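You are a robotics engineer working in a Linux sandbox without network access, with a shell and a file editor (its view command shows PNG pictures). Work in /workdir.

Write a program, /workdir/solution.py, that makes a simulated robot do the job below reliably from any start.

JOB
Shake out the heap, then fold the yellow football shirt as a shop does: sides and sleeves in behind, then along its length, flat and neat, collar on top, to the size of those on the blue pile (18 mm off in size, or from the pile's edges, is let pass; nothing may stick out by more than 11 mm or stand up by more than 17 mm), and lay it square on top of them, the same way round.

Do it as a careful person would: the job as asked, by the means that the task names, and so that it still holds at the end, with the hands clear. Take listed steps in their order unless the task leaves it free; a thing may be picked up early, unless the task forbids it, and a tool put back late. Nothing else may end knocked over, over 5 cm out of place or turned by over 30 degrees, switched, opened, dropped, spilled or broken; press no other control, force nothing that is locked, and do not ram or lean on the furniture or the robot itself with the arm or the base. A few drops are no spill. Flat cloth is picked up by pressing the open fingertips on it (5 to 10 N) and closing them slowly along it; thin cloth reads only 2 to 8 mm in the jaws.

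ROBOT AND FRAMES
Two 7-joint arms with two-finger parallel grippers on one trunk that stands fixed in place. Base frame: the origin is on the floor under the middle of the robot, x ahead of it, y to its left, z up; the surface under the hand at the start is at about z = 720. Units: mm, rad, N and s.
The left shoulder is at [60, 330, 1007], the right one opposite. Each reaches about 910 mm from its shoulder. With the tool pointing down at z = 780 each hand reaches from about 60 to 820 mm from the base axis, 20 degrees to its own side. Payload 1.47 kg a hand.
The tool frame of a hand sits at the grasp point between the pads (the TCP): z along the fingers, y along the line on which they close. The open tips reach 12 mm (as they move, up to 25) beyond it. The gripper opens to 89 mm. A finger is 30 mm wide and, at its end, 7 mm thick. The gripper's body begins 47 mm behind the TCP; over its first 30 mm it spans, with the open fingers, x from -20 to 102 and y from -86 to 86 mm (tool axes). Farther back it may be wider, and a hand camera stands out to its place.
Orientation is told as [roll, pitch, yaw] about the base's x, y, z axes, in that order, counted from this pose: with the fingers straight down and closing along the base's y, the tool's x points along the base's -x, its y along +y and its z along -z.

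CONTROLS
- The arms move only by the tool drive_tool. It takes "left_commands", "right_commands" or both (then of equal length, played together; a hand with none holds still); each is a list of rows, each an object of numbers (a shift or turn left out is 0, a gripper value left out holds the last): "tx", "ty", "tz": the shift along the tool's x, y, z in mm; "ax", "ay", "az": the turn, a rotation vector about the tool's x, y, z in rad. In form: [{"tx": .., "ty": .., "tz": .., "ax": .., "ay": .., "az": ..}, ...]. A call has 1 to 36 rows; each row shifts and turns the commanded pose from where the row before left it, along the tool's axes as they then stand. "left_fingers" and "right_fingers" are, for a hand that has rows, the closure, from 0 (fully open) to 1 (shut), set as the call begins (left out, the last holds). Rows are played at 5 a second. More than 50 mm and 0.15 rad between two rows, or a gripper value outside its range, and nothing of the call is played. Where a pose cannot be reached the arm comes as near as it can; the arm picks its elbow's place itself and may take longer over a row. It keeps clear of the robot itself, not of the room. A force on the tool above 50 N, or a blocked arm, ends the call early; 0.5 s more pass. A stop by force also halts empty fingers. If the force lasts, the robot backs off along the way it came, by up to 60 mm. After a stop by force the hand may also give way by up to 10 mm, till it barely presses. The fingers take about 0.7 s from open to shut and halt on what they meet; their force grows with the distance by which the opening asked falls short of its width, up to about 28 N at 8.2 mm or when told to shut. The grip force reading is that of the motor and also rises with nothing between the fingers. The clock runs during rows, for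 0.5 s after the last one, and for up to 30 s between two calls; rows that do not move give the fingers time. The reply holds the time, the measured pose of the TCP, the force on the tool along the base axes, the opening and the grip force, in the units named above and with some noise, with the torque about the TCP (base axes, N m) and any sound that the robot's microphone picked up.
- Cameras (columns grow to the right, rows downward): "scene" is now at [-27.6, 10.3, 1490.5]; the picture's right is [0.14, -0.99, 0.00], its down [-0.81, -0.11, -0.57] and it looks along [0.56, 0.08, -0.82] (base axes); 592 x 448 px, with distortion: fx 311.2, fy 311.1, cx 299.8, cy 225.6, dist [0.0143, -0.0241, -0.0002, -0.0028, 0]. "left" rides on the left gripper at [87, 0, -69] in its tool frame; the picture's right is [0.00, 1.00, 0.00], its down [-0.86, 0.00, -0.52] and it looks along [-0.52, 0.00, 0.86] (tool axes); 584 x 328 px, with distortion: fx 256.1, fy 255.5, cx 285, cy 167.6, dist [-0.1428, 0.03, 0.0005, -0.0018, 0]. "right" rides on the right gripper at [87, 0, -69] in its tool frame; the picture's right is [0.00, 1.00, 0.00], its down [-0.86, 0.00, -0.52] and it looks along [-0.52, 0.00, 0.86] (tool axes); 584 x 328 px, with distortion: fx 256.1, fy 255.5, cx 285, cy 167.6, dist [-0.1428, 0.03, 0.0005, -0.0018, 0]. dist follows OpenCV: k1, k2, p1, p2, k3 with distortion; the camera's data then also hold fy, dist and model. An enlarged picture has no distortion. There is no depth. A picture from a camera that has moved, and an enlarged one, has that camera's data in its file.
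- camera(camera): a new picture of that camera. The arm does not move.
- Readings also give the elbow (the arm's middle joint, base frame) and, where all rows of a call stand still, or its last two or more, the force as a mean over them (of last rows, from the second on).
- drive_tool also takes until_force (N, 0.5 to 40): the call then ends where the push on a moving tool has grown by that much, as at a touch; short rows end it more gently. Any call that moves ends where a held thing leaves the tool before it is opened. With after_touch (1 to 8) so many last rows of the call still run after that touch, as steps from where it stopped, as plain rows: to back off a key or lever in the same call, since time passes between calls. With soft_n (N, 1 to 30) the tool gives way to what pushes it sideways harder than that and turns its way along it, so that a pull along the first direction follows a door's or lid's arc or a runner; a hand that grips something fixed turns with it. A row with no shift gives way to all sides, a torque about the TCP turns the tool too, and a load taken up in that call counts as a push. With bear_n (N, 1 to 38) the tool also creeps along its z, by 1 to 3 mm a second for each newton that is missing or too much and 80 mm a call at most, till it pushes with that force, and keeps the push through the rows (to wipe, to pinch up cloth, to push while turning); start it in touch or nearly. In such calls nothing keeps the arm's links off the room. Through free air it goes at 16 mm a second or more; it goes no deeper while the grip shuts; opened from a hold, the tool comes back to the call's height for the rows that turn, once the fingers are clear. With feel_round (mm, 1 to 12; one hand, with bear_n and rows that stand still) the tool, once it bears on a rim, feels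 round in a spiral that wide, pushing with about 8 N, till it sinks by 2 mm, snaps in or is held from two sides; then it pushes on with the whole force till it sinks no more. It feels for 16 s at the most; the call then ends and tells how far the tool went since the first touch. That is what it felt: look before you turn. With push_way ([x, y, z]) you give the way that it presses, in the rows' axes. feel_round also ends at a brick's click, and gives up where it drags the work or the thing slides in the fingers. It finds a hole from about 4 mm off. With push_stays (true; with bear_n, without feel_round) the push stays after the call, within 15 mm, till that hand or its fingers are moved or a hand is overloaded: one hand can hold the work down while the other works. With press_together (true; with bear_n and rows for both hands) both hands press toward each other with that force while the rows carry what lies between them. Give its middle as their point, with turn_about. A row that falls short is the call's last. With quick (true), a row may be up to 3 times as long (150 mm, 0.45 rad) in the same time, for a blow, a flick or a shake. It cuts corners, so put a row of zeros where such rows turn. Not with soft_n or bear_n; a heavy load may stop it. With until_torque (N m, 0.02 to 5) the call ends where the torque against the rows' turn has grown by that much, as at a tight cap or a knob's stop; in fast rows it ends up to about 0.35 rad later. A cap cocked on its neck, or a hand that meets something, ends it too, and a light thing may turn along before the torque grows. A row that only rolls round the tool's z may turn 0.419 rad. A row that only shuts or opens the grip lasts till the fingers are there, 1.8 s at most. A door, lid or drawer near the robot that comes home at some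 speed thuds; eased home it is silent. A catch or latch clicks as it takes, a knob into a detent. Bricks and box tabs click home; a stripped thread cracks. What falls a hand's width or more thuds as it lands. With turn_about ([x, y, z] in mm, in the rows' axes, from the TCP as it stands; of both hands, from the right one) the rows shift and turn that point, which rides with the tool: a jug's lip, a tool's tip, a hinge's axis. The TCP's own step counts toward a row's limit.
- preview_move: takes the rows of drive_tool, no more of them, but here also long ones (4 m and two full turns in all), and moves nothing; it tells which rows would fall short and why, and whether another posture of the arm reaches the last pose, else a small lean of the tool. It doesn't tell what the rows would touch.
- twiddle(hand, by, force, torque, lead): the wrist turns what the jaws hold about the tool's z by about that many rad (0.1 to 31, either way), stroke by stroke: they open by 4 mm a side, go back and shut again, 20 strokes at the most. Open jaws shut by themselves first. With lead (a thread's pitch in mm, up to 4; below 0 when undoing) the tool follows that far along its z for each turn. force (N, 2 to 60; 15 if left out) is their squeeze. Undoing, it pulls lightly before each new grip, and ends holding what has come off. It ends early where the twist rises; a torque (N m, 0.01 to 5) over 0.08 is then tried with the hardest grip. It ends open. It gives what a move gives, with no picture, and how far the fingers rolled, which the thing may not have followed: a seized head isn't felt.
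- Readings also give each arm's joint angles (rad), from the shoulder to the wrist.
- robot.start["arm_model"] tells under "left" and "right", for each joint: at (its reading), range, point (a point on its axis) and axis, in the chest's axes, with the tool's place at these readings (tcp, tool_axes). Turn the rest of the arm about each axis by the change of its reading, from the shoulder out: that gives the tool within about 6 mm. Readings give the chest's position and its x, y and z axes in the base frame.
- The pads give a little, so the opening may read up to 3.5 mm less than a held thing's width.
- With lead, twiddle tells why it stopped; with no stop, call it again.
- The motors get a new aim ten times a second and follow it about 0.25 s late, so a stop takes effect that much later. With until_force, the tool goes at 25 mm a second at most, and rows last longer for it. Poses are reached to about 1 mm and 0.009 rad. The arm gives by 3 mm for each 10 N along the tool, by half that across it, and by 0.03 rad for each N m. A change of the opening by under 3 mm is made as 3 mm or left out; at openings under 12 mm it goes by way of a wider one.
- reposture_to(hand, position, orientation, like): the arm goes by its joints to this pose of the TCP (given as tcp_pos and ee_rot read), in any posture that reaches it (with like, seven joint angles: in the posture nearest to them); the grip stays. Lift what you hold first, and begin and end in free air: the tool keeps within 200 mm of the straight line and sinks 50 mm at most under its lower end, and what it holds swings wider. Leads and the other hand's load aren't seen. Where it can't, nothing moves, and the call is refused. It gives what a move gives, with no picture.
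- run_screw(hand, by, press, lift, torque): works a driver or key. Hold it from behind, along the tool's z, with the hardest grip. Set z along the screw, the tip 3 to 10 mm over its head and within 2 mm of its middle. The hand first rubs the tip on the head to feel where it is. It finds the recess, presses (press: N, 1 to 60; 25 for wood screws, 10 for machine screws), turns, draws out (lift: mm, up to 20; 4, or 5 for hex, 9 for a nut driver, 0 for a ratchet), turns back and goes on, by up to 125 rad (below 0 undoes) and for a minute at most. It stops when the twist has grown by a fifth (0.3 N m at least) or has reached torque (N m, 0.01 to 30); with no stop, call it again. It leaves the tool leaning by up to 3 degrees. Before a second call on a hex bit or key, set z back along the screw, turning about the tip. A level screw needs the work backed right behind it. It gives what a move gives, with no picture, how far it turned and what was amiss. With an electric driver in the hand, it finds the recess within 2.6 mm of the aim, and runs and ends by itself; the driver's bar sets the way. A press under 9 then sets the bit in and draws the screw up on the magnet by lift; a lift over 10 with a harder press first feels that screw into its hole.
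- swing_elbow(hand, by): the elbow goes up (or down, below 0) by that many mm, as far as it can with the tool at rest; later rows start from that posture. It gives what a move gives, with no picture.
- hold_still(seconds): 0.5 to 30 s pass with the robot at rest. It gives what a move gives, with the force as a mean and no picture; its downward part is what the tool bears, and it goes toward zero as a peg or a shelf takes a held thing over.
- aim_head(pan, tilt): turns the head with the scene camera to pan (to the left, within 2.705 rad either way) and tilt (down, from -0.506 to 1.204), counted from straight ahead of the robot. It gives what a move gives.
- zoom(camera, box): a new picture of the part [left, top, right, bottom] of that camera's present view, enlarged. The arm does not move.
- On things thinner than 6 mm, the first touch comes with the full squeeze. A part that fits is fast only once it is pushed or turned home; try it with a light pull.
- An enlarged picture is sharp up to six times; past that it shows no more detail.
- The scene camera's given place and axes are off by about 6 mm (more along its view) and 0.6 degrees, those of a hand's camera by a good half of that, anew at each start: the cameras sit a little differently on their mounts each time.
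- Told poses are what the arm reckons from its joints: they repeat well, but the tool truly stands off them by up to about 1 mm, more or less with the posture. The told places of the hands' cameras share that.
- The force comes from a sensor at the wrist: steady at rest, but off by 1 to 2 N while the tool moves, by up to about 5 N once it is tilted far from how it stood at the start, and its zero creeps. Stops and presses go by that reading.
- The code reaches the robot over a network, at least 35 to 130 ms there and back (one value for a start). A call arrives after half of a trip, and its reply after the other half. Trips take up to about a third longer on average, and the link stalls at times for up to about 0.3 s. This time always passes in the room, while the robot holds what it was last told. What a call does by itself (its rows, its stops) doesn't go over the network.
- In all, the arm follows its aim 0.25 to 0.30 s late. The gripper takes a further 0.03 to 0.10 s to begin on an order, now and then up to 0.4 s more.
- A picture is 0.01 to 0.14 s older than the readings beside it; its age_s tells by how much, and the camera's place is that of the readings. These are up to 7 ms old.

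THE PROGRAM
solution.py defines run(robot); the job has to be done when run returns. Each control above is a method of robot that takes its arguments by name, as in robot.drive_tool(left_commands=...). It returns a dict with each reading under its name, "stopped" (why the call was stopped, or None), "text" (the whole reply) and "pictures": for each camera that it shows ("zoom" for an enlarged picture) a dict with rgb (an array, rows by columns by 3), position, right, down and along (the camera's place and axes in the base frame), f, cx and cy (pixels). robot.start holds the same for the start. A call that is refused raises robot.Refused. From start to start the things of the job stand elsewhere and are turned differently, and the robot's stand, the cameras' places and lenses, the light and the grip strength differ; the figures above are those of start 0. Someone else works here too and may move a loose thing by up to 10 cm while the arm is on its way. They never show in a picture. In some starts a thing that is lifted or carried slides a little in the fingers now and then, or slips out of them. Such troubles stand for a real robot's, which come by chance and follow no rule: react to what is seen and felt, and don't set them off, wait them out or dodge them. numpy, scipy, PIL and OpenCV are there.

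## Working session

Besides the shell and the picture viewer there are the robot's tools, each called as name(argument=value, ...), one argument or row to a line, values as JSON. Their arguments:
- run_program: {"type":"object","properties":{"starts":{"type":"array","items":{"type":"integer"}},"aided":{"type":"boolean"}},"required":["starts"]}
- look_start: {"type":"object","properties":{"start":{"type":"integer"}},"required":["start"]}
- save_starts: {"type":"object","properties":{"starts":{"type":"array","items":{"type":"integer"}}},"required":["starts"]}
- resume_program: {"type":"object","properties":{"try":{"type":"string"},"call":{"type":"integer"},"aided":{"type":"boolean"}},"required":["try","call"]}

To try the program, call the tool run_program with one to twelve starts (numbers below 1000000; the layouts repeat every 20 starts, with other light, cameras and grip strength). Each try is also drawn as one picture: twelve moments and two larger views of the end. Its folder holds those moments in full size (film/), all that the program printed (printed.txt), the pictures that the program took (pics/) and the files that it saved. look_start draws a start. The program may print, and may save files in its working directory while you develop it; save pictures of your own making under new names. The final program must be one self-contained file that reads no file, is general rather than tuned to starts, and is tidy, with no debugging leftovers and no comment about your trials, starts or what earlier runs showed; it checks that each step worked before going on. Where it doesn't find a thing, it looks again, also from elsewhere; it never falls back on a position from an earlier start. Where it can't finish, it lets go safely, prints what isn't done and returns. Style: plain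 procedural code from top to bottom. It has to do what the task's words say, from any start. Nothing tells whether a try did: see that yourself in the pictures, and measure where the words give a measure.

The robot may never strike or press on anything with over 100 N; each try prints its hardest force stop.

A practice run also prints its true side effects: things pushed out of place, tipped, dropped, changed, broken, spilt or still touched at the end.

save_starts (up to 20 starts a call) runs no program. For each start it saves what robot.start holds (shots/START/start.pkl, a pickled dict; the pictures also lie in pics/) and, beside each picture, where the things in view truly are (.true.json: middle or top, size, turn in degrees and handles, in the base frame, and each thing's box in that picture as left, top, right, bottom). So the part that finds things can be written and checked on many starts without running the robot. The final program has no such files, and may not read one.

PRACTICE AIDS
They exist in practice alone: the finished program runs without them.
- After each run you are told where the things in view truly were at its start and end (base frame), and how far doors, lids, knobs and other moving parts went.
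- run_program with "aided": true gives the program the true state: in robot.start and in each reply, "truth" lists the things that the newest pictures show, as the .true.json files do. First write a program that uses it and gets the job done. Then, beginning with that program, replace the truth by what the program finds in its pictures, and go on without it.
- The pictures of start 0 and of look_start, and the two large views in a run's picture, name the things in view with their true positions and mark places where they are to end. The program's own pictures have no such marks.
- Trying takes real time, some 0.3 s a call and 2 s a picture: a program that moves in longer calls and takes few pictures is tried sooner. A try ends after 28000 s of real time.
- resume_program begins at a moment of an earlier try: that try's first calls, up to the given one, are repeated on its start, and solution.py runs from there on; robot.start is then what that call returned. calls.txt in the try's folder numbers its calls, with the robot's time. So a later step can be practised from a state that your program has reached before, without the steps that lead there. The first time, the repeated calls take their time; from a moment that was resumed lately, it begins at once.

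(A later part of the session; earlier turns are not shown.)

View /tmp/s.png

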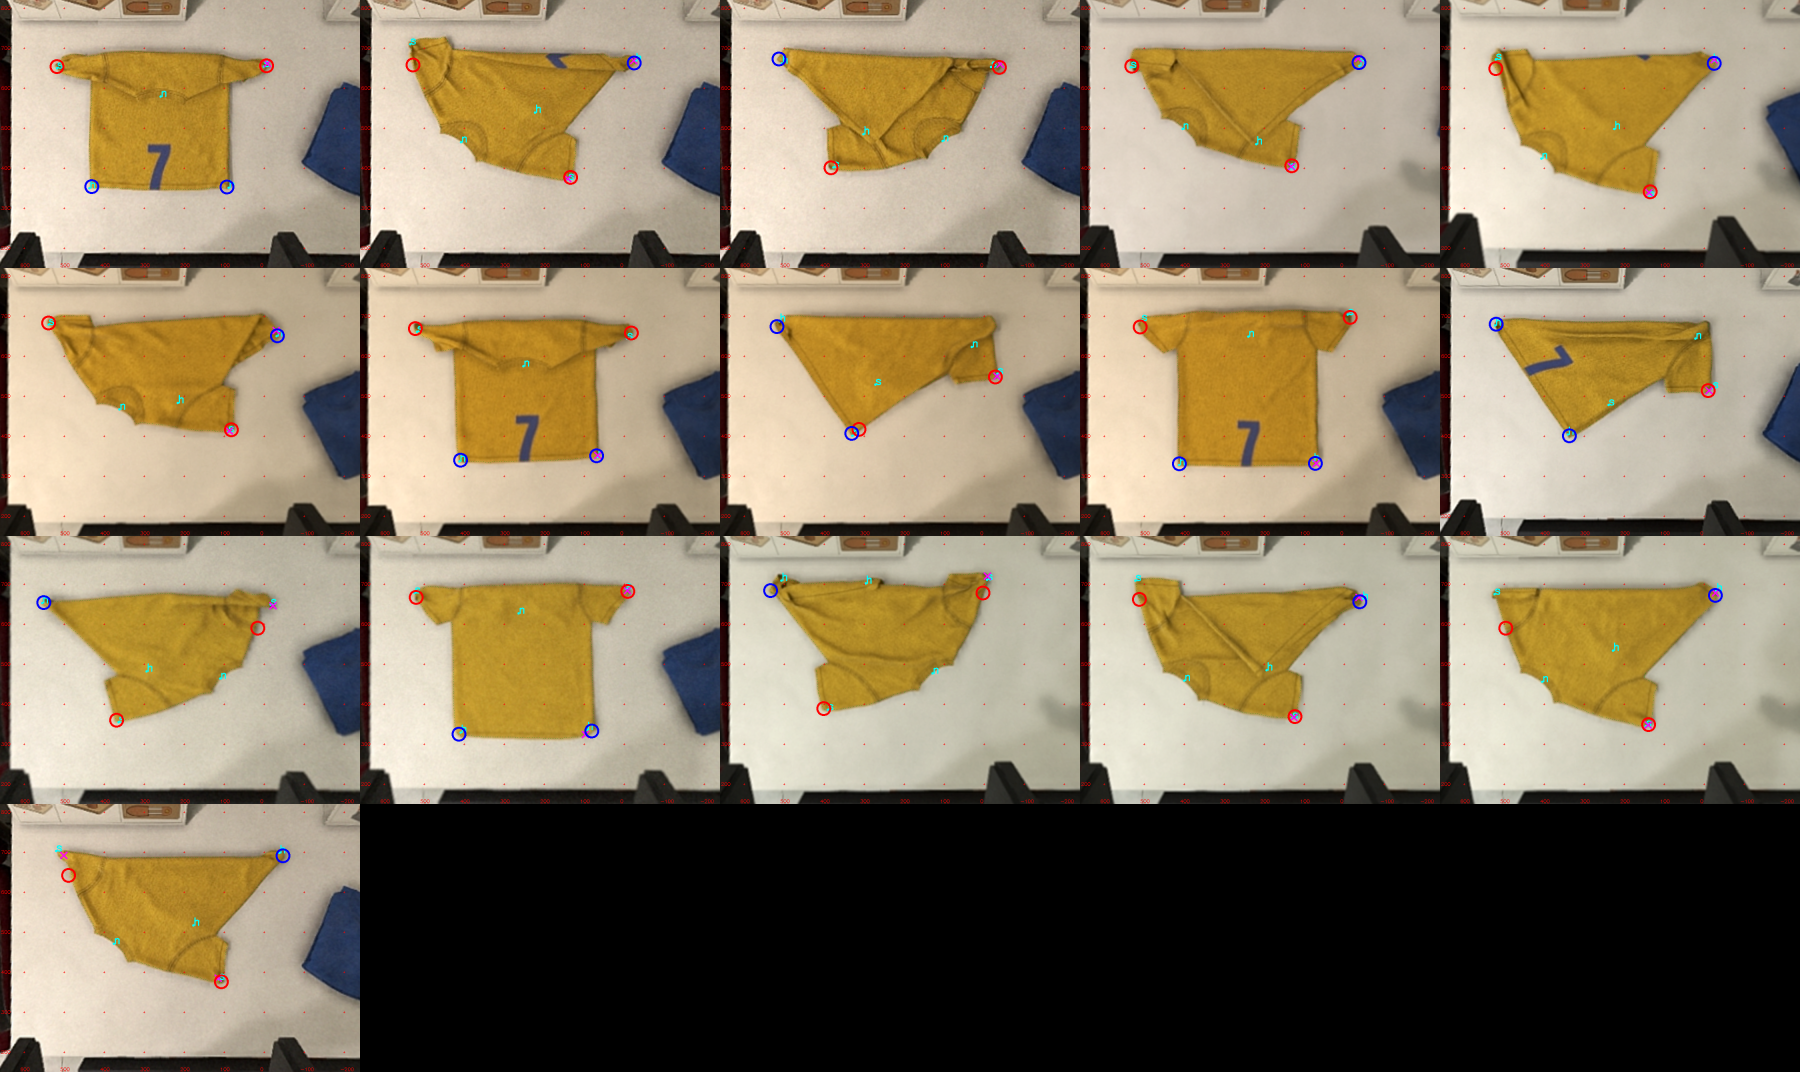

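```bash
cd /workdir/dev; ls -la; cat build.sh; cat lim.py; cat a_motion.py
```

```text
total 144
drwxr-xr-x 3 agent agent 4096 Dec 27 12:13 .
drwxr-xr-x 8 agent agent 4096 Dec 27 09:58 ..
-rw-r--r-- 1 agent agent 6835 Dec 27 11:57 a_motion.py
-rw-r--r-- 1 agent agent 6585 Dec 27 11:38 b_vision.py
-rw-r--r-- 1 agent agent 2323 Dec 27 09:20 back.py
-rw-r--r-- 1 agent agent 6194 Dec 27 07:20 base.py
-rwxr-xr-x 1 agent agent  215 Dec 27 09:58 build.sh
-rw-r--r-- 1 agent agent 6963 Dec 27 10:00 c_spread.py
-rw-r--r-- 1 agent agent 4741 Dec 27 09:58 d_fold.py
-rw-r--r-- 1 agent agent 4685 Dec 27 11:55 dbg.py
-rw-r--r-- 1 agent agent 2036 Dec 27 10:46 e20.py
-rw-r--r-- 1 agent agent 2510 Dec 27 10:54 e21.py
-rw-r--r-- 1 agent agent 2411 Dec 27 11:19 e22.py
-rw-r--r-- 1 agent agent 2290 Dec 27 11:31 e23.py
-rw-r--r-- 1 agent agent 1001 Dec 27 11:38 e24.py
-rw-r--r-- 1 agent agent 1941 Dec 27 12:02 e25.py
-rw-r--r-- 1 agent agent 1490 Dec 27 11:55 e26.py
-rw-r--r-- 1 agent agent 4078 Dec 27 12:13 fit_dev.py
-rw-r--r-- 1 agent agent 1476 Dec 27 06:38 kin.py
-rw-r--r-- 1 agent agent   15 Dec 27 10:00 lim.py
-rw-r--r-- 1 agent agent 5770 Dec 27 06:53 mock.py
-rw-r--r-- 1 agent agent  904 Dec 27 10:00 mockall.py
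drwxr-xr-x 2 agent agent 4096 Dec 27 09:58 old
-rw-r--r-- 1 agent agent  815 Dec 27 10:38 pinches.py
-rw-r--r-- 1 agent agent 3811 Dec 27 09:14 prim.py
-rw-r--r-- 1 agent agent  683 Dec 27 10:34 rows.py
-rw-r--r-- 1 agent agent  659 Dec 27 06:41 sheet.py
-rwxr-xr-x 1 agent agent  195 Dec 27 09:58 show.sh
-rw-r--r-- 1 agent agent 1596 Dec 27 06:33 util.py
#!/bin/bash
# build.sh [extra files]: development build with the debugging hooks
cd /workdir/dev; cat a_motion.py b_vision.py c_spread.py d_fold.py dbg.py "$@" > ../solution.py; python3 -m py_compile ../solution.py
S['limit']=300
"""Shakes out a yellow shirt, folds it as a shop does and lays it on the blue pile."""
import cv2
import numpy as np
from scipy import ndimage
from scipy.spatial.transform import Rotation as Rot

HANDS = ("left", "right")
SIDE = {"left": 1, "right": -1}
SHOULDER = {h: np.array([60.0, 330.0 * SIDE[h], 1007.0]) for h in HANDS}
DOWN = np.diag([-1.0, 1.0, -1.0])
FINGERTIP = 26.0
TABLE, PILE_TOP = 720.0, 761.0
PILE_SIZE = (215.0, 244.0)
# The flat shirt: offset from its middle line, and distance from the hem.
HEM, ARMPIT, CUFF, SLEEVE, COLLAR = (167, 0), (170, 283), (210, 268), (260, 355), (57, 474)
S = {}


# ---------------------------------------------------------------- moving

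def unit(v):
    v = np.asarray(v, float)
    return v / max(np.linalg.norm(v), 1e-9)


def heading(angle):
    return np.array([np.cos(angle), np.sin(angle)])


def bearing(v):
    return np.arctan2(v[1], v[0])


def across(a):
    return np.array([a[1], -a[0]])


def call(name, **args):
    reply = getattr(S["robot"], name)(**args)
    if "left_tcp_pos" in reply:
        S["last"] = reply
    dbg_call(name, args, reply)  #DBG
    return reply


def tcp(h):
    return np.array(S["last"][h + "_tcp_pos"], float)


def frame(h):
    return Rot.from_euler("xyz", S["last"][h + "_ee_rot"]).as_matrix() @ DOWN


def aim(h):
    """The pose that the hand was last told to take, as far as it is known."""
    p, R = S["aim"].get(h, (tcp(h), frame(h)))
    return (p, R) if np.linalg.norm(p - tcp(h)) < 12 else (tcp(h), frame(h))


def tips(h):
    p, R = aim(h)
    return p + FINGERTIP * R[:, 2]


def tool(yaw, lean=(0, 0, 0)):
    return (Rot.from_rotvec(lean) * Rot.from_euler("z", yaw)).as_matrix() @ DOWN


def yaw_and_lean(h):
    """The hand's yaw, unwrapped by its last joint, and its lean as a rotation vector."""
    R = aim(h)[1]
    hinge = np.cross([0, 0, -1.0], R[:, 2])
    lean = unit(hinge) * np.arctan2(np.linalg.norm(hinge), -R[2, 2])
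    yaw = bearing((Rot.from_rotvec(-lean).as_matrix() @ R @ DOWN)[:, 0])
    near = SIDE[h] * (S["last"][h + "_joint angles"][6] + 2.7)
    return near + (yaw - near + np.pi) % (2 * np.pi) - np.pi, lean


def lean_for(h, tip, hinge=None):
    """The least lean (about the hinge, if given) with which the fingertips reach the point, clear of the other arm."""
    over = -SIDE[h] * tip[1]
    crowded = np.clip((440 - tip[0]) / 180, 0, 1) * np.clip((over - 40) / 140, 0, 1)
    out = unit((tip - SHOULDER[h])[:2] - [550 * crowded, 0])
    hinge = across(out) if hinge is None else hinge * (1 if hinge @ across(out) >= 0 else -1)
    wanted = crowded * np.clip((over - 70) / 420, 0, 0.8) * (hinge @ across(out))
    angles = np.arange(-30, 75) * 0.02
    leans = np.outer(angles, [*hinge, 0])
    z = Rot.from_rotvec(leans).apply([0, 0, -1.0])
    wrist = tip - (247 + FINGERTIP) * z - SHOULDER[h]
    along = (wrist * z).sum(1)
    reach = np.hypot(along, np.linalg.norm(wrist - along[:, None] * z, axis=1) - 76)
    return leans[np.argmin(np.maximum(np.abs(reach - 400) - 215, 0) + 10 * np.abs(angles - wanted))]


def play(paths, fingers=None, **options):
    """Drives the hands along equally long lists of poses, one row for each pose."""
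    for i in range(0, len(next(iter(paths.values()))), 36):
        args = {h + "_fingers": float(closure) for h, closure in (fingers or {}).items()}
        for h, path in paths.items():
            p, R = aim(h)
            args[h + "_commands"] = []
            for q, Q in path[i:i + 36]:
                row = (*(R.T @ (q - p)), *Rot.from_matrix(R.T @ Q).as_rotvec())
                args[h + "_commands"].append(dict(zip(("tx", "ty", "tz", "ax", "ay", "az"), map(float, row))))
                p, R = q, Q
        reply = call("drive_tool", **args, **options)
        for h, path in paths.items():
            S["aim"][h] = path[i:i + 36][-1]
            if reply["stopped"] or "bear_n" in options or "out of reach" in reply["text"]:
                del S["aim"][h]
        if reply["stopped"]:
            return False
    return True


def move(*legs, step=45.0, fingers=None, **options):
    """Each leg maps a hand to (fingertip place, yaw, lean). With no yaw it is kept; with no lean it suits the reach."""
    quick = step > 45
    now = {h: (tips(h), *yaw_and_lean(h)) for leg in legs for h in leg}
    paths = {h: [] for h in now}
    for leg in legs:
        goal, rows = dict(now), 1
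        for h, given in leg.items():
            p, yaw, lean = (*given, None, None)[:3]
            p = np.array(p, float)
            goal[h] = (p, now[h][1] if yaw is None else yaw, lean_for(h, p) if lean is None else np.array(lean, float))
            shift, turn, tilt = (np.linalg.norm(b - a) for a, b in zip(now[h], goal[h]))
            rows = max(rows, int(np.ceil(max(shift / step, (turn + tilt) / (0.3 if quick else 0.13)) - 1e-6)))
        for h in now:
            for k in range(1, rows + 1):
                p, yaw, lean = (a + (b - a) * k / rows for a, b in zip(now[h], goal[h]))
                R = tool(yaw, lean)
                paths[h].append((p - FINGERTIP * R[:, 2], R))
        now = goal
    return play(paths, fingers, **({"quick": True} if quick else {}), **options)


def stay(hands, rows=1, fingers=None, **options):
    return play({h: [aim(h)] * rows for h in hands}, fingers, **options)


def shifted(hands, shift):
    return {h: (tips(h) + shift,) for h in hands}


def pair(middle, z, width, angle, yaws):
    """Both hands on a level line; at angle 0 it runs along y, and the hands turn with it."""
    return {h: ([*(middle + SIDE[h] * width / 2 * heading(angle + np.pi / 2)), z], yaws[h] + angle) for h in HANDS}


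def jaw_yaw(way, near):
    """The yaw nearest to the given one at which the jaws close along that way."""
    return near + (bearing(way) - near) % np.pi - np.pi / 2


def holds(hands):
    return all(1.0 < S["last"][h + "_opening"] < 25 for h in hands)


def pinch(spots, closure=0.68, z=TABLE):
    """Presses the open fingertips on the cloth at each hand's (place, yaw) and shuts them along it."""
    def above(height):
        return {h: ([*p, z + height], yaw, lean_for(h, np.array([*p, z]), heading(yaw + np.pi / 2)))
                for h, (p, yaw) in spots.items()}
    if not move(above(140), above(50), step=110, fingers={h: closure for h in spots}):
        return False
    move(above(6))
    stay(spots, 3, bear_n=6)
    stay(spots, 2, {h: 1 for h in spots}, bear_n=6)
    return holds(spots)


def release(hands, closure=0.68):
    stay(hands, 1, {h: closure for h in hands})
    move({h: (tips(h) - 90 * aim(h)[1][:, 2], None, yaw_and_lean(h)[1]) for h in hands})


def pull():
    """How hard the cloth draws the two hands toward each other."""
    force = np.subtract(S["last"]["right_ft_force"], S["last"]["left_ft_force"])
    return force @ unit(tips("left") - tips("right"))
```

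```bash
cd /workdir/dev; cat b_vision.py; cat c_spread.py
```

```text
# ---------------------------------------------------------------- seeing

CELL = 2.0
GRID = np.array([900.0, 720.0]) - CELL * np.stack(np.mgrid[:400, :680], -1)
ON_TABLE = (GRID[..., 0] > 150) & (GRID[..., 0] < 772) & (GRID[..., 1] > -580) & (GRID[..., 1] < 645)


def project(pic, points):
    d = np.asarray(points, float) - pic["position"]
    z = np.maximum(d @ pic["along"], 1.0)
    x, y = np.clip(d @ pic["right"] / z, -2, 2), np.clip(d @ pic["down"] / z, -2, 2)
    if pic.get("dist") is not None:
        k1, k2, p1, p2, k3 = pic["dist"]
        r2 = x * x + y * y
        k = 1 + r2 * (k1 + r2 * (k2 + r2 * k3))
        x, y = x * k + 2 * p1 * x * y + p2 * (r2 + 2 * x * x), y * k + p1 * (r2 + 2 * y * y) + 2 * p2 * x * y
    return np.stack([pic["f"] * x + pic["cx"], pic.get("fy", pic["f"]) * y + pic["cy"]], -1)


def sample(pic, points):
    """The picture's colours at an array of points in the room; black where it doesn't show them."""
    uv = project(pic, points).astype(np.float32)
    return cv2.remap(cv2.GaussianBlur(pic["rgb"].astype(np.float32), (0, 0), 0.7), uv[..., 0], uv[..., 1], cv2.INTER_LINEAR)


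def top_view(pic, z):
    return sample(pic, np.dstack([GRID, np.full(GRID.shape[:2], z)]))


def colours(pic, view):
    """Masks of the yellow and the blue in a view, judged against the colour of the table."""
    table = top_view(pic, TABLE)[ON_TABLE]
    table = table[table[:, 0] > 0]
    grey = table[(table[:, 2] > 0.6 * table[:, 0]) & (table[:, 2] < 1.3 * table[:, 0])]
    r, g, b = np.moveaxis(view / (np.median(grey, 0) if len(grey) else 150), -1, 0)
    return (b < 0.31 * (r + g)) & (g > 0.6 * r) & (r > 0.12), (b > 0.65 * (r + g)) & (b > 0.15)


def disc(radius):
    return cv2.getStructuringElement(cv2.MORPH_ELLIPSE, (2 * int(radius / CELL) + 1,) * 2)


def morph(mask, operation, radius):
    return cv2.morphologyEx(mask.astype(np.uint8), operation, disc(radius)) > 0


def largest(mask):
    labels, count = ndimage.label(mask)
    return labels == 1 + np.argmax(np.bincount(labels.ravel())[1:]) if count else mask


def hull(mask):
    out = np.zeros(mask.shape, np.uint8)
    if mask.any():
        cv2.fillConvexPoly(out, cv2.convexHull(cv2.findNonZero(mask.astype(np.uint8))), 1)
    return out > 0


def shirt_in(yellow, blue):
    """Masks of the shirt and of the blue number on its front."""
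    cloth = largest(morph(yellow, cv2.MORPH_OPEN, 2))
    pile = morph(morph(blue, cv2.MORPH_OPEN, 18), cv2.MORPH_DILATE, 14)
    number = morph(blue & ~pile & hull(cloth), cv2.MORPH_OPEN, 2)
    whole = cloth | morph(cloth | number, cv2.MORPH_CLOSE, 4) & morph(number, cv2.MORPH_DILATE, 6)
    return ndimage.binary_fill_holes(whole), number


def look(close=False, z=TABLE + 4):
    """Looks down on the table with the left hand's camera; gives the masks of the shirt and its number."""
    clear = {h: ([*tips(h)[:2], max(tips(h)[2], 840)],) for h in HANDS}
    if tips("right")[1] > 120:
        move({"right": ([tips("right")[0], 100, max(tips("right")[2], 840)],)})
        del clear["right"]
    move(clear, {"left": ([479, 270, 1306], np.pi, [0, -0.35, 0]), "right": ([380, -230, 1060], -np.pi / 2)},
         step=120, fingers={"left": 0})
    stay(["left"])
    if close:
        pic = call("zoom", camera="left", box=[120, 10, 470, 260])["pictures"]["zoom"]
    else:
        pic = call("camera", camera="left")["pictures"]["left"]
    yellow, blue = colours(pic, top_view(pic, z))
    dbg_look(pic, z, shirt_in(yellow & ON_TABLE, blue)[0])  #DBG
    return shirt_in(yellow & ON_TABLE, blue)


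def area(mask):
    return mask.sum() * CELL ** 2


def extreme(P, way):
    reach = P @ unit(way)
    return P[reach > reach.max() - 2.5].mean(0)


def inward(P, corner):
    return unit(P[np.linalg.norm(P - corner, axis=1) < 45].mean(0) - corner)


def far_corner(mask, origin):
    """A point of the outline that is both far from the origin and sharp."""
    filled = cv2.filter2D(mask.astype(np.float32), -1, disc(40) / np.float32(disc(40).sum()))
    edge = mask & ~ndimage.binary_erosion(mask)
    return GRID[edge][np.argmax(np.linalg.norm(GRID[edge] - origin, axis=1) - 250 * filled[edge])]


def spot(pose, u, v):
    """A pose is (origin, direction of the collar); u runs across the shirt and v along it."""
    return pose[0] + u * across(pose[1]) + v * pose[1]


def local(pose, P):
    return (P - pose[0]) @ across(pose[1]), (P - pose[0]) @ pose[1]


def sides(pose, P, spans):
    """The least and the greatest offset of the cloth at each distance from the hem."""
    u, v = local(pose, P)
    rows = [u[np.abs(v - s) < 3] for s in spans]
    return np.array([(r.min() - 0.5, r.max() + 0.5) if len(r) else (0, 0) for r in rows])


def body_pose(P, a):
    """Middle of the hem and direction of the collar, from the straight sides of the body."""
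    spans = np.arange(40, 201, 10)
    for _ in range(4):
        pose = (across(a) * np.median(P @ across(a)) + a * np.percentile(P @ a, 1), a)
        slope, shift = np.polyfit(spans, sides(pose, P, spans).mean(1), 1)
        pose = (spot(pose, shift, 0), unit(a + slope * across(a)))
        a = pose[1]
    u, v = local(pose, P)
    hem = np.median([v[np.abs(u - s) < 3].min(initial=99) for s in range(-80, 81, 10)]) - 0.5
    return spot(pose, 0, hem), a


def neck(pose, P):
    """Offset of the collar's middle, and the distance of its top from the hem."""
    u, v = local(pose, P)
    top = v[np.abs(u) < 110].max(initial=0) + 0.5
    return sides(pose, P, [top - 14])[0].mean(), top


def fit_box(P, a):
    """Middle, direction and size of the rectangle round the points, with the direction near a."""
    turn = np.radians(cv2.minAreaRect(P.astype(np.float32))[2])
    a = heading(bearing(a) + (turn - bearing(a) + np.pi / 4) % (np.pi / 2) - np.pi / 4)
    u, v = local((np.zeros(2), a), P)
    middle = spot((np.zeros(2), a), (u.min() + u.max()) / 2, (v.min() + v.max()) / 2)
    return (middle, a), np.ptp(u) + 1, np.ptp(v) + 1


def find_pile(pic):
    """Middle and direction of the blue pile, or None if the picture doesn't show all of it."""
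    mask = largest(morph(colours(pic, top_view(pic, PILE_TOP - 4))[1] & ON_TABLE, cv2.MORPH_OPEN, 6))
    if area(mask) < 0.8 * np.prod(PILE_SIZE):
        return None
    return fit_box(GRID[mask], heading(0))[0]


def look_down(place):
    """A picture from straight above a place, by the right hand's camera."""
    move({"right": ([place[0] - 75, place[1], 1090], -np.pi, [0, -0.3, 0])}, step=120, fingers={"right": 0})
    stay(["right"])
    return call("camera", camera="right")["pictures"]["right"]


# ---------------------------------------------------------------- shaking out

CAMERAS_AHEAD = {"left": np.pi, "right": -np.pi}
CAMERAS_INWARD = {"left": np.pi / 2, "right": -np.pi / 2}
USUAL_YAW = {"left": 2.7, "right": -2.3}


def corner_grip(h, P, corner, depth=13):
    way = inward(P, corner)
    return corner + depth * way, jaw_yaw(way, USUAL_YAW[h])


def shake(hands):
    up, down = shifted(hands, [0, 0, 0]), shifted(hands, [0, 0, -95])
    return move(down, down, up, up, down, down, up, step=100) and holds(hands)


def draw_out(mask, origin):
    """Lifts the shirt by a far corner, shakes it and lays it out to the left; gives that corner's new place."""
    corner = far_corner(mask, origin)
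    dbg_mark([corner])  #DBG
    end = np.array([450, 560])
    if pinch({"left": corner_grip("left", GRID[mask], corner)}, 0.6):
        lifted = move(shifted(["left"], [0, 0, 160]), {"left": ([450, 110, 1230], np.pi)}, {"left": ([450, 90, 1390],)}, step=110)
        if lifted and shake(["left"]):
            move({"left": ([450, 90, 1310],)}, {"left": ([*end, 765],)}, step=65)
    release(["left"], 0.45)
    return end


def stretch(middle, z, width, yaws, limit):
    """Spreads the hands till the cloth between them is taut; gives their distance, or 0 if it was lost."""
    slack = pull()
    while pull() - slack < 4 and width < limit:
        width += 8 if pull() - slack > 2.5 else 20
        if not (move(pair(middle, z, width, 0, yaws)) and holds(HANDS)):
            return 0
    return width


def lay_diagonal(mask, origin):
    """Hangs the shirt between its two far ends and lays it down; tells whether they span it from corner to corner."""
    right = far_corner(mask, origin)
    left = far_corner(mask, right)
    dbg_mark([left, right])  #DBG
    width, middle = 0, np.array([480, 255])
    if pinch({"left": corner_grip("left", GRID[mask], left), "right": corner_grip("right", GRID[mask], right)}, 0.6):
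        span = min(np.linalg.norm(left - right) - 50, 480)
        yaws = {h: yaw_and_lean(h)[0] for h in HANDS}
        if move(shifted(HANDS, [0, 0, 120]), pair(middle, 1180, span, 0, yaws), step=80) and holds(HANDS):
            width = stretch(middle, 1180, span, yaws, 580)
    log('diagonal', width)  #DBG
    if width and move(pair(middle, 1180, width - 20, 0, yaws)) and shake(HANDS):
        move(*(pair([x, middle[1]], z, width - 20, 0, yaws) for x, z in ((270, 1130), (270, 1080), (600, 790), (660, 760))), step=60)
    release(HANDS, 0.5)
    return width > 525


def side_corners(mask):
    """Sleeve tip and hem corner of one side, in a shirt that lies folded over its diagonal with the hem on the right."""
    P = GRID[mask]
    left, right = extreme(P, [0.4, 1]), extreme(P, [0.4, -1])
    line = (left, unit(right - left))
    sleeve = extreme(P, across(line[1]) + 0.35 * line[1])
    deepest = extreme(P, across(line[1]))
    depth, along = local(line, deepest)
    log('corners', depth, along / np.linalg.norm(right - left), local(line, sleeve), np.linalg.norm(right - left))  #DBG
    if depth < 230 or along < 0.52 * np.linalg.norm(right - left):
        return None
    return sleeve, right


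def front_faces_robot():
    """Whether the head camera sees the number on the shirt that hangs between the hands."""
    call("aim_head", pan=0.35, tilt=0.75)
    pic = call("camera", camera="scene")["pictures"]["scene"]
    down, along = CELL * np.mgrid[20:160, -15:140]
    points = tips("right") + along[..., None] * unit(tips("left") - tips("right")) - down[..., None] * [0, 0, 1.0]
    number = shirt_in(*colours(pic, sample(pic, points)))[1]
    log('number', area(number))  #DBG
    return area(number) > 500


def lay_side(P, sleeve, hem):
    """Hangs the shirt from a sleeve tip and the hem corner below it, shakes it and lays it down on its front."""
    angle = bearing(sleeve - hem) - np.pi / 2
    dbg_mark([sleeve, hem])  #DBG
    width, middle = 0, np.array([480, 225])
    spots = {h: (p + 13 * inward(P, p), CAMERAS_INWARD[h] + angle) for h, p in zip(HANDS, (sleeve, hem))}
    if pinch(spots):
        if move(shifted(HANDS, [0, 0, 120]), pair(middle, 1265, 310, 0, CAMERAS_INWARD), step=80) and holds(HANDS):
            width = stretch(middle, 1265, 310, CAMERAS_INWARD, 420)
    log('side', width)  #DBG
    if width and move(pair(middle, 1265, width - 12, 0, CAMERAS_INWARD)) and shake(HANDS):
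        way = -1 if front_faces_robot() else 1
        path = ((-235, 1265), (-235, 1215), (145, 775), (170, 738))
        move(*(pair([495 + way * x, middle[1]], z, width - 12, -0.2 * way, CAMERAS_INWARD) for x, z in path))
    release(HANDS)


def flat_pose(mask):
    """The shirt's pose if its body lies spread out with the collar to the left, else None."""
    P = GRID[mask]
    pose = body_pose(P, heading(np.pi / 2))
    width = np.ptp(sides(pose, P, range(40, 201, 20)), axis=1)
    log('flat', pose, width, neck(pose, P), area(mask))  #DBG
    return pose if pose[1][1] > 0.85 and np.abs(width - 2 * HEM[0]).max() < 40 and neck(pose, P)[1] > 385 else None


def smooth(P, pose):
    """Draws the shirt along the table by its hem, which pulls out the ridges and sets it in its place."""
    corners = {h: extreme(P, SIDE[h] * across(pose[1]) - 1.5 * pose[1]) for h in HANDS}
    dbg_mark(corners.values())  #DBG
    angle = bearing(pose[1]) - np.pi / 2
    spots = {h: (corners[h] - 15 * SIDE[h] * across(pose[1]) + 10 * pose[1], CAMERAS_AHEAD[h] + angle) for h in HANDS}
    if pinch(spots):
        def hem_at(y, z):
            return {h: ([495 + SIDE[h] * 153, y, z], CAMERAS_AHEAD[h]) for h in HANDS}
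        move(shifted(HANDS, [0, -10, 20]), hem_at(-10, 740), hem_at(-20, 728), step=18)
    release(HANDS)


def lies_flat(mask, pose):
    P = GRID[mask]
    u = local(pose, P)[0]
    log('lies', u.min(), u.max(), neck(pose, P), area(mask))  #DBG
    return min(u.max(), -u.min()) > 215 and neck(pose, P)[1] > 455


def shake_out():
    """Turns the heap into a flat shirt, front down and collar to the left; gives its mask, or None."""
    origin = None
    for _ in range(14):
        mask = look()[0]
        if area(mask) < 5000:
            return None
        if origin is None or np.ptp(GRID[mask][:, 1]) < 500:
            origin = draw_out(mask, GRID[mask].mean(0) if origin is None else origin)
            continue
        spans = lay_diagonal(mask, origin)
        mask = look()[0]
        corners = side_corners(mask) if spans else None
        origin = extreme(GRID[mask], [0.4, 1])
        if corners:
            lay_side(GRID[mask], *corners)
            mask, number = look(True)
            pose = flat_pose(mask)
            if pose and area(number) < 300:
                smooth(GRID[mask], pose)
                mask = look(True)[0]
                pose = flat_pose(mask)
                if pose and lies_flat(mask, pose):
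                    return mask
            origin = GRID[mask].mean(0)
        origin = draw_out(mask, origin)
    return None
```

```bash
cd /workdir/dev; cat d_fold.py; cat fit_dev.py; cat e25.py; cat dbg.py
```

```text
# ---------------------------------------------------------------- folding

def fold_over(goals, lift, step):
    """Carries the pinched cloth in an arc to each hand's (place, height above the table)."""
    legs = []
    for angle in np.linspace(0, np.pi, 9)[1:]:
        legs.append({})
        for h, (place, height) in goals.items():
            way = place - tips(h)[:2]
            rise = max(lift * np.linalg.norm(way) / 2, 30) * np.sin(angle) + height * angle / np.pi
            legs[-1][h] = ([*(tips(h)[:2] + way * (1 - np.cos(angle)) / 2), TABLE + rise],)
    return move(*legs, step=step) and holds(HANDS)


def fold_side(P, pose, side, at_hem, at_sleeve):
    """Folds one side and its sleeve in, along the line with these offsets."""
    tip = local(pose, extreme(P, side * across(pose[1]) + 0.2 * pose[1]))
    edge = sides(pose, P, [15, 20, 25])[:, (side + 1) // 2].mean()
    log('fold', side, 'tip', tip, 'edge', edge, 'line', at_hem, at_sleeve)  #DBG
    angle = bearing(pose[1]) - np.pi / 2
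    done = pinch({"left": (spot(pose, tip[0] - side * 10, tip[1]), CAMERAS_INWARD["left"] + angle),
                  "right": (spot(pose, edge - side * 9, 18), CAMERAS_INWARD["right"] + angle)}, 0.72)
    done = done and fold_over({"left": (spot(pose, 2 * at_sleeve - tip[0] + side * 20, tip[1] - 3), 16 if side > 0 else 24),
                               "right": (spot(pose, 2 * at_hem - edge + side * 26, 18), 14)}, 0.8, 25)
    release(HANDS, 0.7)
    return done


def fold_sides(mask):
    """Folds both sides in behind; gives the points and the pose of the strip, or None."""
    P = GRID[mask]
    pose = body_pose(P, heading(np.pi / 2))
    if not fold_side(P, pose, 1, 103, neck(pose, P)[0] + 108):
        return None
    P = GRID[look(True, TABLE + 6)[0]]
    pose = body_pose(P, pose[1])
    far = sides(pose, P, [30, 60, 340, 380])[:, 1]
    log('far', far, neck(pose, P))  #DBG
    if not fold_side(P, pose, -1, far[:2].mean() - 206, far[2:].mean() - 215):
        return None
    P = GRID[look(True, TABLE + 8)[0]]
    pose = body_pose(P, pose[1])
    log('strip', sides(pose, P, np.arange(20, 460, 40)).T, neck(pose, P))  #DBG
    return P, pose


def fold_half(P, pose):
    """Folds the hem up to the shoulders; gives the pose and the size of the packet, or None."""
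    offset, top = neck(pose, P)
    edges = dict(zip(HANDS, sides(pose, P, [15, 20, 25]).mean(0)[::-1]))
    grips = {h: edges[h] - SIDE[h] * 15 for h in HANDS}
    angle = bearing(pose[1]) - np.pi / 2
    done = pinch({h: (spot(pose, grips[h], 10), CAMERAS_AHEAD[h] + angle) for h in HANDS}, 0.65)
    middle = sides(pose, P, [380, 400]).mean()
    done = done and fold_over({h: (spot(pose, grips[h] + SIDE[h] * 3 + middle, top - 55), 26) for h in HANDS}, 0.85, 30)
    release(HANDS, 0.65)
    if not done:
        return None
    packet = fit_box(GRID[look(True, TABLE + 14)[0]], pose[1])
    log('packet', packet)  #DBG
    return packet


def lay_on_pile(packet, pile):
    """Lifts the packet by its fold and lays it on the pile, drawing it toward the robot so that the collar comes up."""
    pose, width, length = packet
    width -= 38
    start, end = bearing(pose[1]) + np.pi, bearing(pile[1])
    start -= 2 * np.pi
    yaws = {h: CAMERAS_AHEAD[h] + np.pi / 2 for h in HANDS}
    fold = spot(pose, 0, 10 - length / 2)
    done = pinch({h: (goal[0][:2], goal[1]) for h, goal in pair(fold, TABLE, width, start, yaws).items()}, 0.65)
    rise = [pair(fold + v * pose[1], z, width, start, yaws) for v, z in ((10, 780), (40, 860), (90, 940), (120, 1030))]
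    done = done and move(*rise, step=30) and holds(HANDS)
    here, there = fold + 120 * pose[1], spot(pile, 0, 125)
    carry = [pair(here + (there - here) * k, 1030, width, start + (end - start) * k, yaws) for k in np.linspace(0, 1, 7)[1:]]
    done = done and move(*carry, step=30) and holds(HANDS)
    dbg_closeup('hang', [*there, 900], 500, -0.3)  #DBG
    lower = [pair(spot(pile, 0, v), z, width, end, yaws) for v, z in ((125, 1010), (72, 960), (-8, 890), (-78, 820), (-108, 775))]
    done = done and move(*lower, step=25) and holds(HANDS)
    release(HANDS, 0.6)
    return done


def run(robot):
    S.update(robot=robot, last=robot.start, aim={})
    dbg_begin()  #DBG
    mask = shake_out()
    if mask is None:
        print("not flat")
        return
    strip = fold_sides(mask)
    packet = strip and fold_half(*strip)
    if not packet:
        print("not folded")
        return
    pile = find_pile(call("camera", camera="left")["pictures"]["left"])
    log('pile', pile)  #DBG
    pile = find_pile(look_down(pile[0]))
    log('pile', pile)  #DBG
    lay_on_pile(packet, pile)
    move({"left": ([400, 250, 1000], np.pi)}, step=100)
    dbg_end(pile)  #DBG


exec(open('a_motion.py').read()); exec(open('b_vision.py').read())
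HALF = np.array([(0, 0), HEM, ARMPIT, CUFF, SLEEVE, (152, 424), COLLAR, (0, 457)], float)
OUTLINE = np.vstack([HALF, HALF[-2:0:-1] * [-1, 1]])
# Sleeve tips and hem corners, each with the way in which it points.
CORNERS = {(name, side): (np.array([side * p[0], p[1]], float), unit([side * way[0], way[1]]))
           for name, p, way in (("sleeve", SLEEVE, (1, 0.25)), ("hem", HEM, (1, -1))) for side in (1, -1)}


def folded_corners(mask, ends):
    """Fits the shirt's outline, folded over the line between the two ends, to the mask.

    Gives the quality of the fit, the corners that were held, and the places of the corners that lie free."""
    line, span, cell = (ends["right"], unit(ends["left"] - ends["right"])), np.linalg.norm(ends["left"] - ends["right"]), 7

    def cells(u, v):
        return np.round(np.stack([v, u], -1) / cell).astype(np.int32) + 20

    def middle(image):
        return np.argwhere(image).mean(0)

    u, v = local(line, GRID[mask])
    seen = np.zeros((110, 130), bool)
    seen[tuple(np.clip(cells(-u, v), 0, [129, 109]).T[::-1])] = True
    rim = np.vstack([np.linspace(a, b, int(np.linalg.norm(b - a) / 40) + 1, endpoint=False)
                     for a, b in zip(OUTLINE, np.roll(OUTLINE, -1, 0))])
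    best = (0, None, None, None)
    for a, b in ((a, b) for a in rim[rim[:, 0] >= 0] for b in rim if abs(np.linalg.norm(b - a) - span) < 45):
        crease = (a, unit(b - a))
        u, v = local(crease, OUTLINE)
        shape = np.zeros(seen.shape, np.uint8)
        for side in (1, -1):
            cv2.fillPoly(shape, [cells(side * u, v)], 1)
        shape[:20] = 0
        shift = np.clip(np.round(middle(seen) - middle(shape)), -4, 4).astype(int)
        moved = np.roll(shape > 0, shift, (0, 1))
        quality = (moved & seen).sum() / (moved | seen).sum()
        if quality > best[0]:
            best = (quality, crease, shift * cell, shape, (a, b))
    quality, crease, shift, shape = best[:4]
    held, free = set(), {}
    for name, (p, way) in CORNERS.items() if quality else ():
        (u, u2), (v, v2) = local(crease, np.array([p, p + 30 * way]))
        if min(np.linalg.norm(p - q) for q in best[4]) < 60:
            held.add(name)
        elif shape[tuple(cells(abs(u2), v2)[::-1])]:
            continue
        place, ahead = (spot(line, -abs(i) - shift[0], j + shift[1]) for i, j in ((u, v), (u2, v2)))
        near = GRID[mask][np.linalg.norm(GRID[mask] - place, axis=1) < 70]
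        if len(near):
            free[name] = extreme(near, ahead - place)
    return quality, held, free, best[4]

if __name__ == '__main__':
    import glob, re, time
    from PIL import Image
    np.set_printoptions(precision=0, suppress=True)
    out = []
    for d in sorted(glob.glob('../runs/026_*')) + ['../runs/033_start0']:
        L = open(d + '/log.txt').read().split('\n'); pend = False
        for i, l in enumerate(L):
            if l.startswith('diagonal') or (l.startswith('width 570')): pend = float(l.split()[1])
            if l.startswith('look') and pend:
                k = int(l.split()[1]); pend = False
                mask = np.load(d + '/k%02d.npz' % k)['mask']; P = GRID[mask]
                ends = {h: extreme(P[P[:, 0] > 620], [0.4, SIDE[h]]) for h in HANDS}
                t0 = time.process_time()
                q, held, free, ab = folded_corners(mask, ends)
                print(d[8:], k, 'q %.2f' % q, 'span %.0f' % np.linalg.norm(ends['left'] - ends['right']), ab, held, list(free), '%.2fs' % (time.process_time() - t0))
                im = np.array(Image.open(d + '/m%02d.png' % k))
                for n, p in free.items():
                    c = (int(660 - p[1]), int(820 - p[0]))
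                    cv2.circle(im, c, 16, (255, 0, 0) if n[0] == 'sleeve' else (0, 0, 255), 4)
                out.append(cv2.resize(im, (360, 268), interpolation=cv2.INTER_AREA))
    while len(out) % 5: out.append(out[0] * 0)
    Image.fromarray(np.vstack([np.hstack(out[i:i + 5]) for i in range(0, len(out), 5)])).save('/tmp/s.png')

T_YAWS = {"left": 1.5 * np.pi, "right": -0.5 * np.pi}
def crosswise(y, z, width):
    return pair(np.array([497, y]), TABLE + z, width, -np.pi / 2, T_YAWS)

def t_lay(P, ends):
    angle = bearing(ends['left'] - ends['right']) - np.pi / 2
    spots = {h: (p + 13 * inward(P, p), T_YAWS[h] + angle) for h, p in ends.items()}
    dbg_mark([s[0] for s in spots.values()])
    log(pinch(spots, 0.62), S['last']['left_opening'], S['last']['right_opening'])
    middle = np.array([497, 160])
    move(shifted(HANDS, [0, 0, 120]), pair(middle, 1170, 470, 0, T_YAWS), step=80)
    width = stretch(middle, 1170, 470, T_YAWS, 540)
    log('width', width)
    width -= 14
    move(pair(middle, 1170, width, 0, T_YAWS))
    shake(HANDS)
    move(*(pair(np.array([497, 160 - 170 * k]), 1170 - 50 * k, width, -np.pi / 2 * k, T_YAWS) for k in (0.25, 0.5, 0.75, 1)), step=40)
    move(*(crosswise(y, z, width) for y, z in ((-10, 350), (260, 125), (310, 88), (298, 50), (255, 12))), step=35)
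    release(HANDS, 0.62)
    P = GRID[look(True)[0]]
    pose = body_pose(P, heading(np.pi / 2))
    log('pose', pose, neck(pose, P))
    u, v = local(pose, P)
    off = neck(pose, P)[0]
    angle = bearing(pose[1]) - np.pi / 2
    spots = {h: (spot(pose, off + SIDE[h] * 100, v[np.abs(u - off - SIDE[h] * 100) < 3].max() - 14), CAMERAS_AHEAD[h] + angle) for h in HANDS}
    dbg_mark([s[0] for s in spots.values()])
    log(pinch(spots, 0.62), S['last']['left_opening'], S['last']['right_opening'])
    move(shifted(HANDS, [0, 15, 35]), crosswise(390, 45, 200), crosswise(425, 25, 200), crosswise(440, 8, 200), step=18)
    release(HANDS, 0.62)
    P = GRID[look(True)[0]]
    pose = body_pose(P, heading(np.pi / 2))
    log('pose', pose, neck(pose, P), len(P) * 4)
    return P, pose

def run(robot):
    S.update(robot=robot, last=robot.start, aim={})
    dbg_begin()
    P = GRID[look()[0]]
    P, pose = t_lay(P, {h: extreme(P, [0.2, SIDE[h]]) for h in HANDS})
import time, json, pickle
from PIL import Image
T0 = time.time()
LOG = open('log.txt', 'w')
def log(*a):
    import re
    with np.printoptions(precision=2, suppress=True, linewidth=200):
        s = ' '.join(str(x) for x in a).replace('np.float64', '').replace('array', '')
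    print(re.sub(r'(\.\d\d\d)\d+', r'\1', s), file=LOG, flush=True)
def dbg_call(name, args, r):
    S['n'] = S.get('n', 0) + 1
    if 'left_tcp_pos' not in r:
        log('  #%d' % S['n'], name, args)
    else:
        a = {k: (len(v) if 'commands' in k else v) for k, v in args.items()}
        log('  #%d t=%.1f r=%.0f' % (S['n'], r['time'], time.time() - T0), name, a, 'STOP ' + r['stopped'][:150] if r['stopped'] else '')
        for h in HANDS:
            if h + '_commands' in args or args.get('hand') == h:
                log('       ', h[0], r[h + '_tcp_pos'], r[h + '_ee_rot'], 'F', r[h + '_ft_force'], 'o', r[h + '_opening'], 'q', r[h + '_joint angles'], 'e', r[h + '_elbow'])
        extra = [l for l in r['text'].split('\n') if not l.startswith(('time', 'left_', 'right_', 'chest', 'head', 'stops so', 'left joints', 'right joints', 'taken', 'stopped'))]
        if extra: log('        TEXT', S['n'], extra)
        if 'out of reach' in r['text'] or 'blocked' in (r['stopped'] or ''): S['bad'] = S.get('bad', 0) + 1
        if S.get('bad', 0) > 8: raise RuntimeError('too many')
        if r['time'] - S.setdefault('t0', r['time']) > S.get('limit', 1e9): raise RuntimeError('time')
    if name in ('camera', 'zoom'):
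        S.pop('truth', None)
        for t in r.get('truth', []) or []:
            if 'yellow' in t['name']:
                S['truth'] = t
                log('        truth', t['own_corners'], 'neck', t['neck'], 'open', t['lies_open'], 'top', t['top_z'])
            elif 'blue' in t['name'] and t['centre'][2] > 745: S['blue'] = t
def dbg_begin():
    if 'left_tcp_pos' not in S['last']: call('hold_still', seconds=0.5)
X1, X0, Y1, Y0 = 820, 150, 660, -240
def dbg_px(p): return (int(round(Y1 - p[1])), int(round(X1 - p[0])))
def dbg_look(pic, z, mask):
    S['k'] = S.get('k', 0) + 1
    X, Y = np.meshgrid(np.arange(X1, X0, -1.0), np.arange(Y1, Y0, -1.0), indexing='ij')
    uv = project(pic, np.dstack([X, Y, np.full_like(X, z)])).astype(np.float32)
    im = cv2.remap(pic['rgb'], uv[..., 0], uv[..., 1], cv2.INTER_CUBIC)
    im = np.clip(im * (190.0 / max(20, np.median(im[100:600].max(2)))), 0, 255).astype(np.uint8)
    Image.fromarray(top_view(pic, z).astype(np.uint8)).save('v%02d.png' % S['k'])
    np.savez_compressed('k%02d.npz' % S['k'], mask=mask)
    for x in range(200, X1, 100):
        cv2.putText(im, str(x), (2, X1 - x + 4), 0, 0.4, (255, 0, 0), 1)
        for y in range(-200, Y1, 100):
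            cv2.drawMarker(im, dbg_px((x, y)), (255, 0, 0), cv2.MARKER_CROSS, 5, 1); cv2.putText(im, str(y), (Y1 - y - 10, X1 - X0 - 3), 0, 0.4, (255, 0, 0), 1)
    for p in GRID[mask & ~ndimage.binary_erosion(mask)][::3]: cv2.circle(im, dbg_px(p), 0, (0, 160, 0), -1)
    if 'truth' in S:
        for nm, p in zip('hhssn', S['truth']['own_corners'] + [S['truth']['neck']]):
            cv2.circle(im, dbg_px(p), 3, (0, 255, 255), -1); cv2.putText(im, nm, dbg_px(p), 0, 0.9, (0, 255, 255), 2)
    S['im'] = im
    Image.fromarray(im).save('m%02d.png' % S['k'])
    log('look', S['k'], 'call', S['n'], 't', S['last']['time'])
def dbg_mark(pts):
    if 'im' not in S: return
    for p in pts: cv2.drawMarker(S['im'], dbg_px(p), (255, 0, 255), cv2.MARKER_TILTED_CROSS, 16, 2)
    Image.fromarray(S['im']).save('m%02d.png' % S['k'])
def dbg_closeup(tag, target, size, pan=None, cam='scene'):
    if pan is not None: call('aim_head', pan=pan, tilt=0.9)
    pic = call('camera', camera=cam)['pictures'][cam]
    u, v = project(pic, np.array(target, float)); d = (np.array(target) - pic['position']) @ pic['along']
    H, W = pic['rgb'].shape[:2]
    w = min(size * pic['f'] / d / 2, W / 2); hh = w * H / W
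    u = np.clip(u, w, W - w); v = np.clip(v, hh, H - hh)
    z = call('zoom', camera=cam, box=[int(u - w), int(v - hh), int(u + w), int(v + hh)])['pictures']['zoom']
    Image.fromarray(z['rgb']).save('c_%s.png' % tag)
    return z
def dbg_end(pile):
    c = pile[0]; pics = []
    look_down(c)
    pics.append(dbg_closeup('top', [*c, 780], 560, None, 'right'))
    for dy in (70, -70):
        move({'right': ([c[0] - 75, max(c[1] + dy, -420), 1090], -np.pi, [0, -0.3, 0])}, step=120); stay(['right'])
        pics.append(dbg_closeup('top2', [*c, 780], 560, None, 'right'))
    pickle.dump((pile, S.get('blue'), S.get('truth'), pics), open('end.pkl', 'wb'))
    move({'right': ([250, -250, 1150], -np.pi / 2)}, step=120)
    dbg_closeup('end', [*c, 770], 420, -0.4)
```

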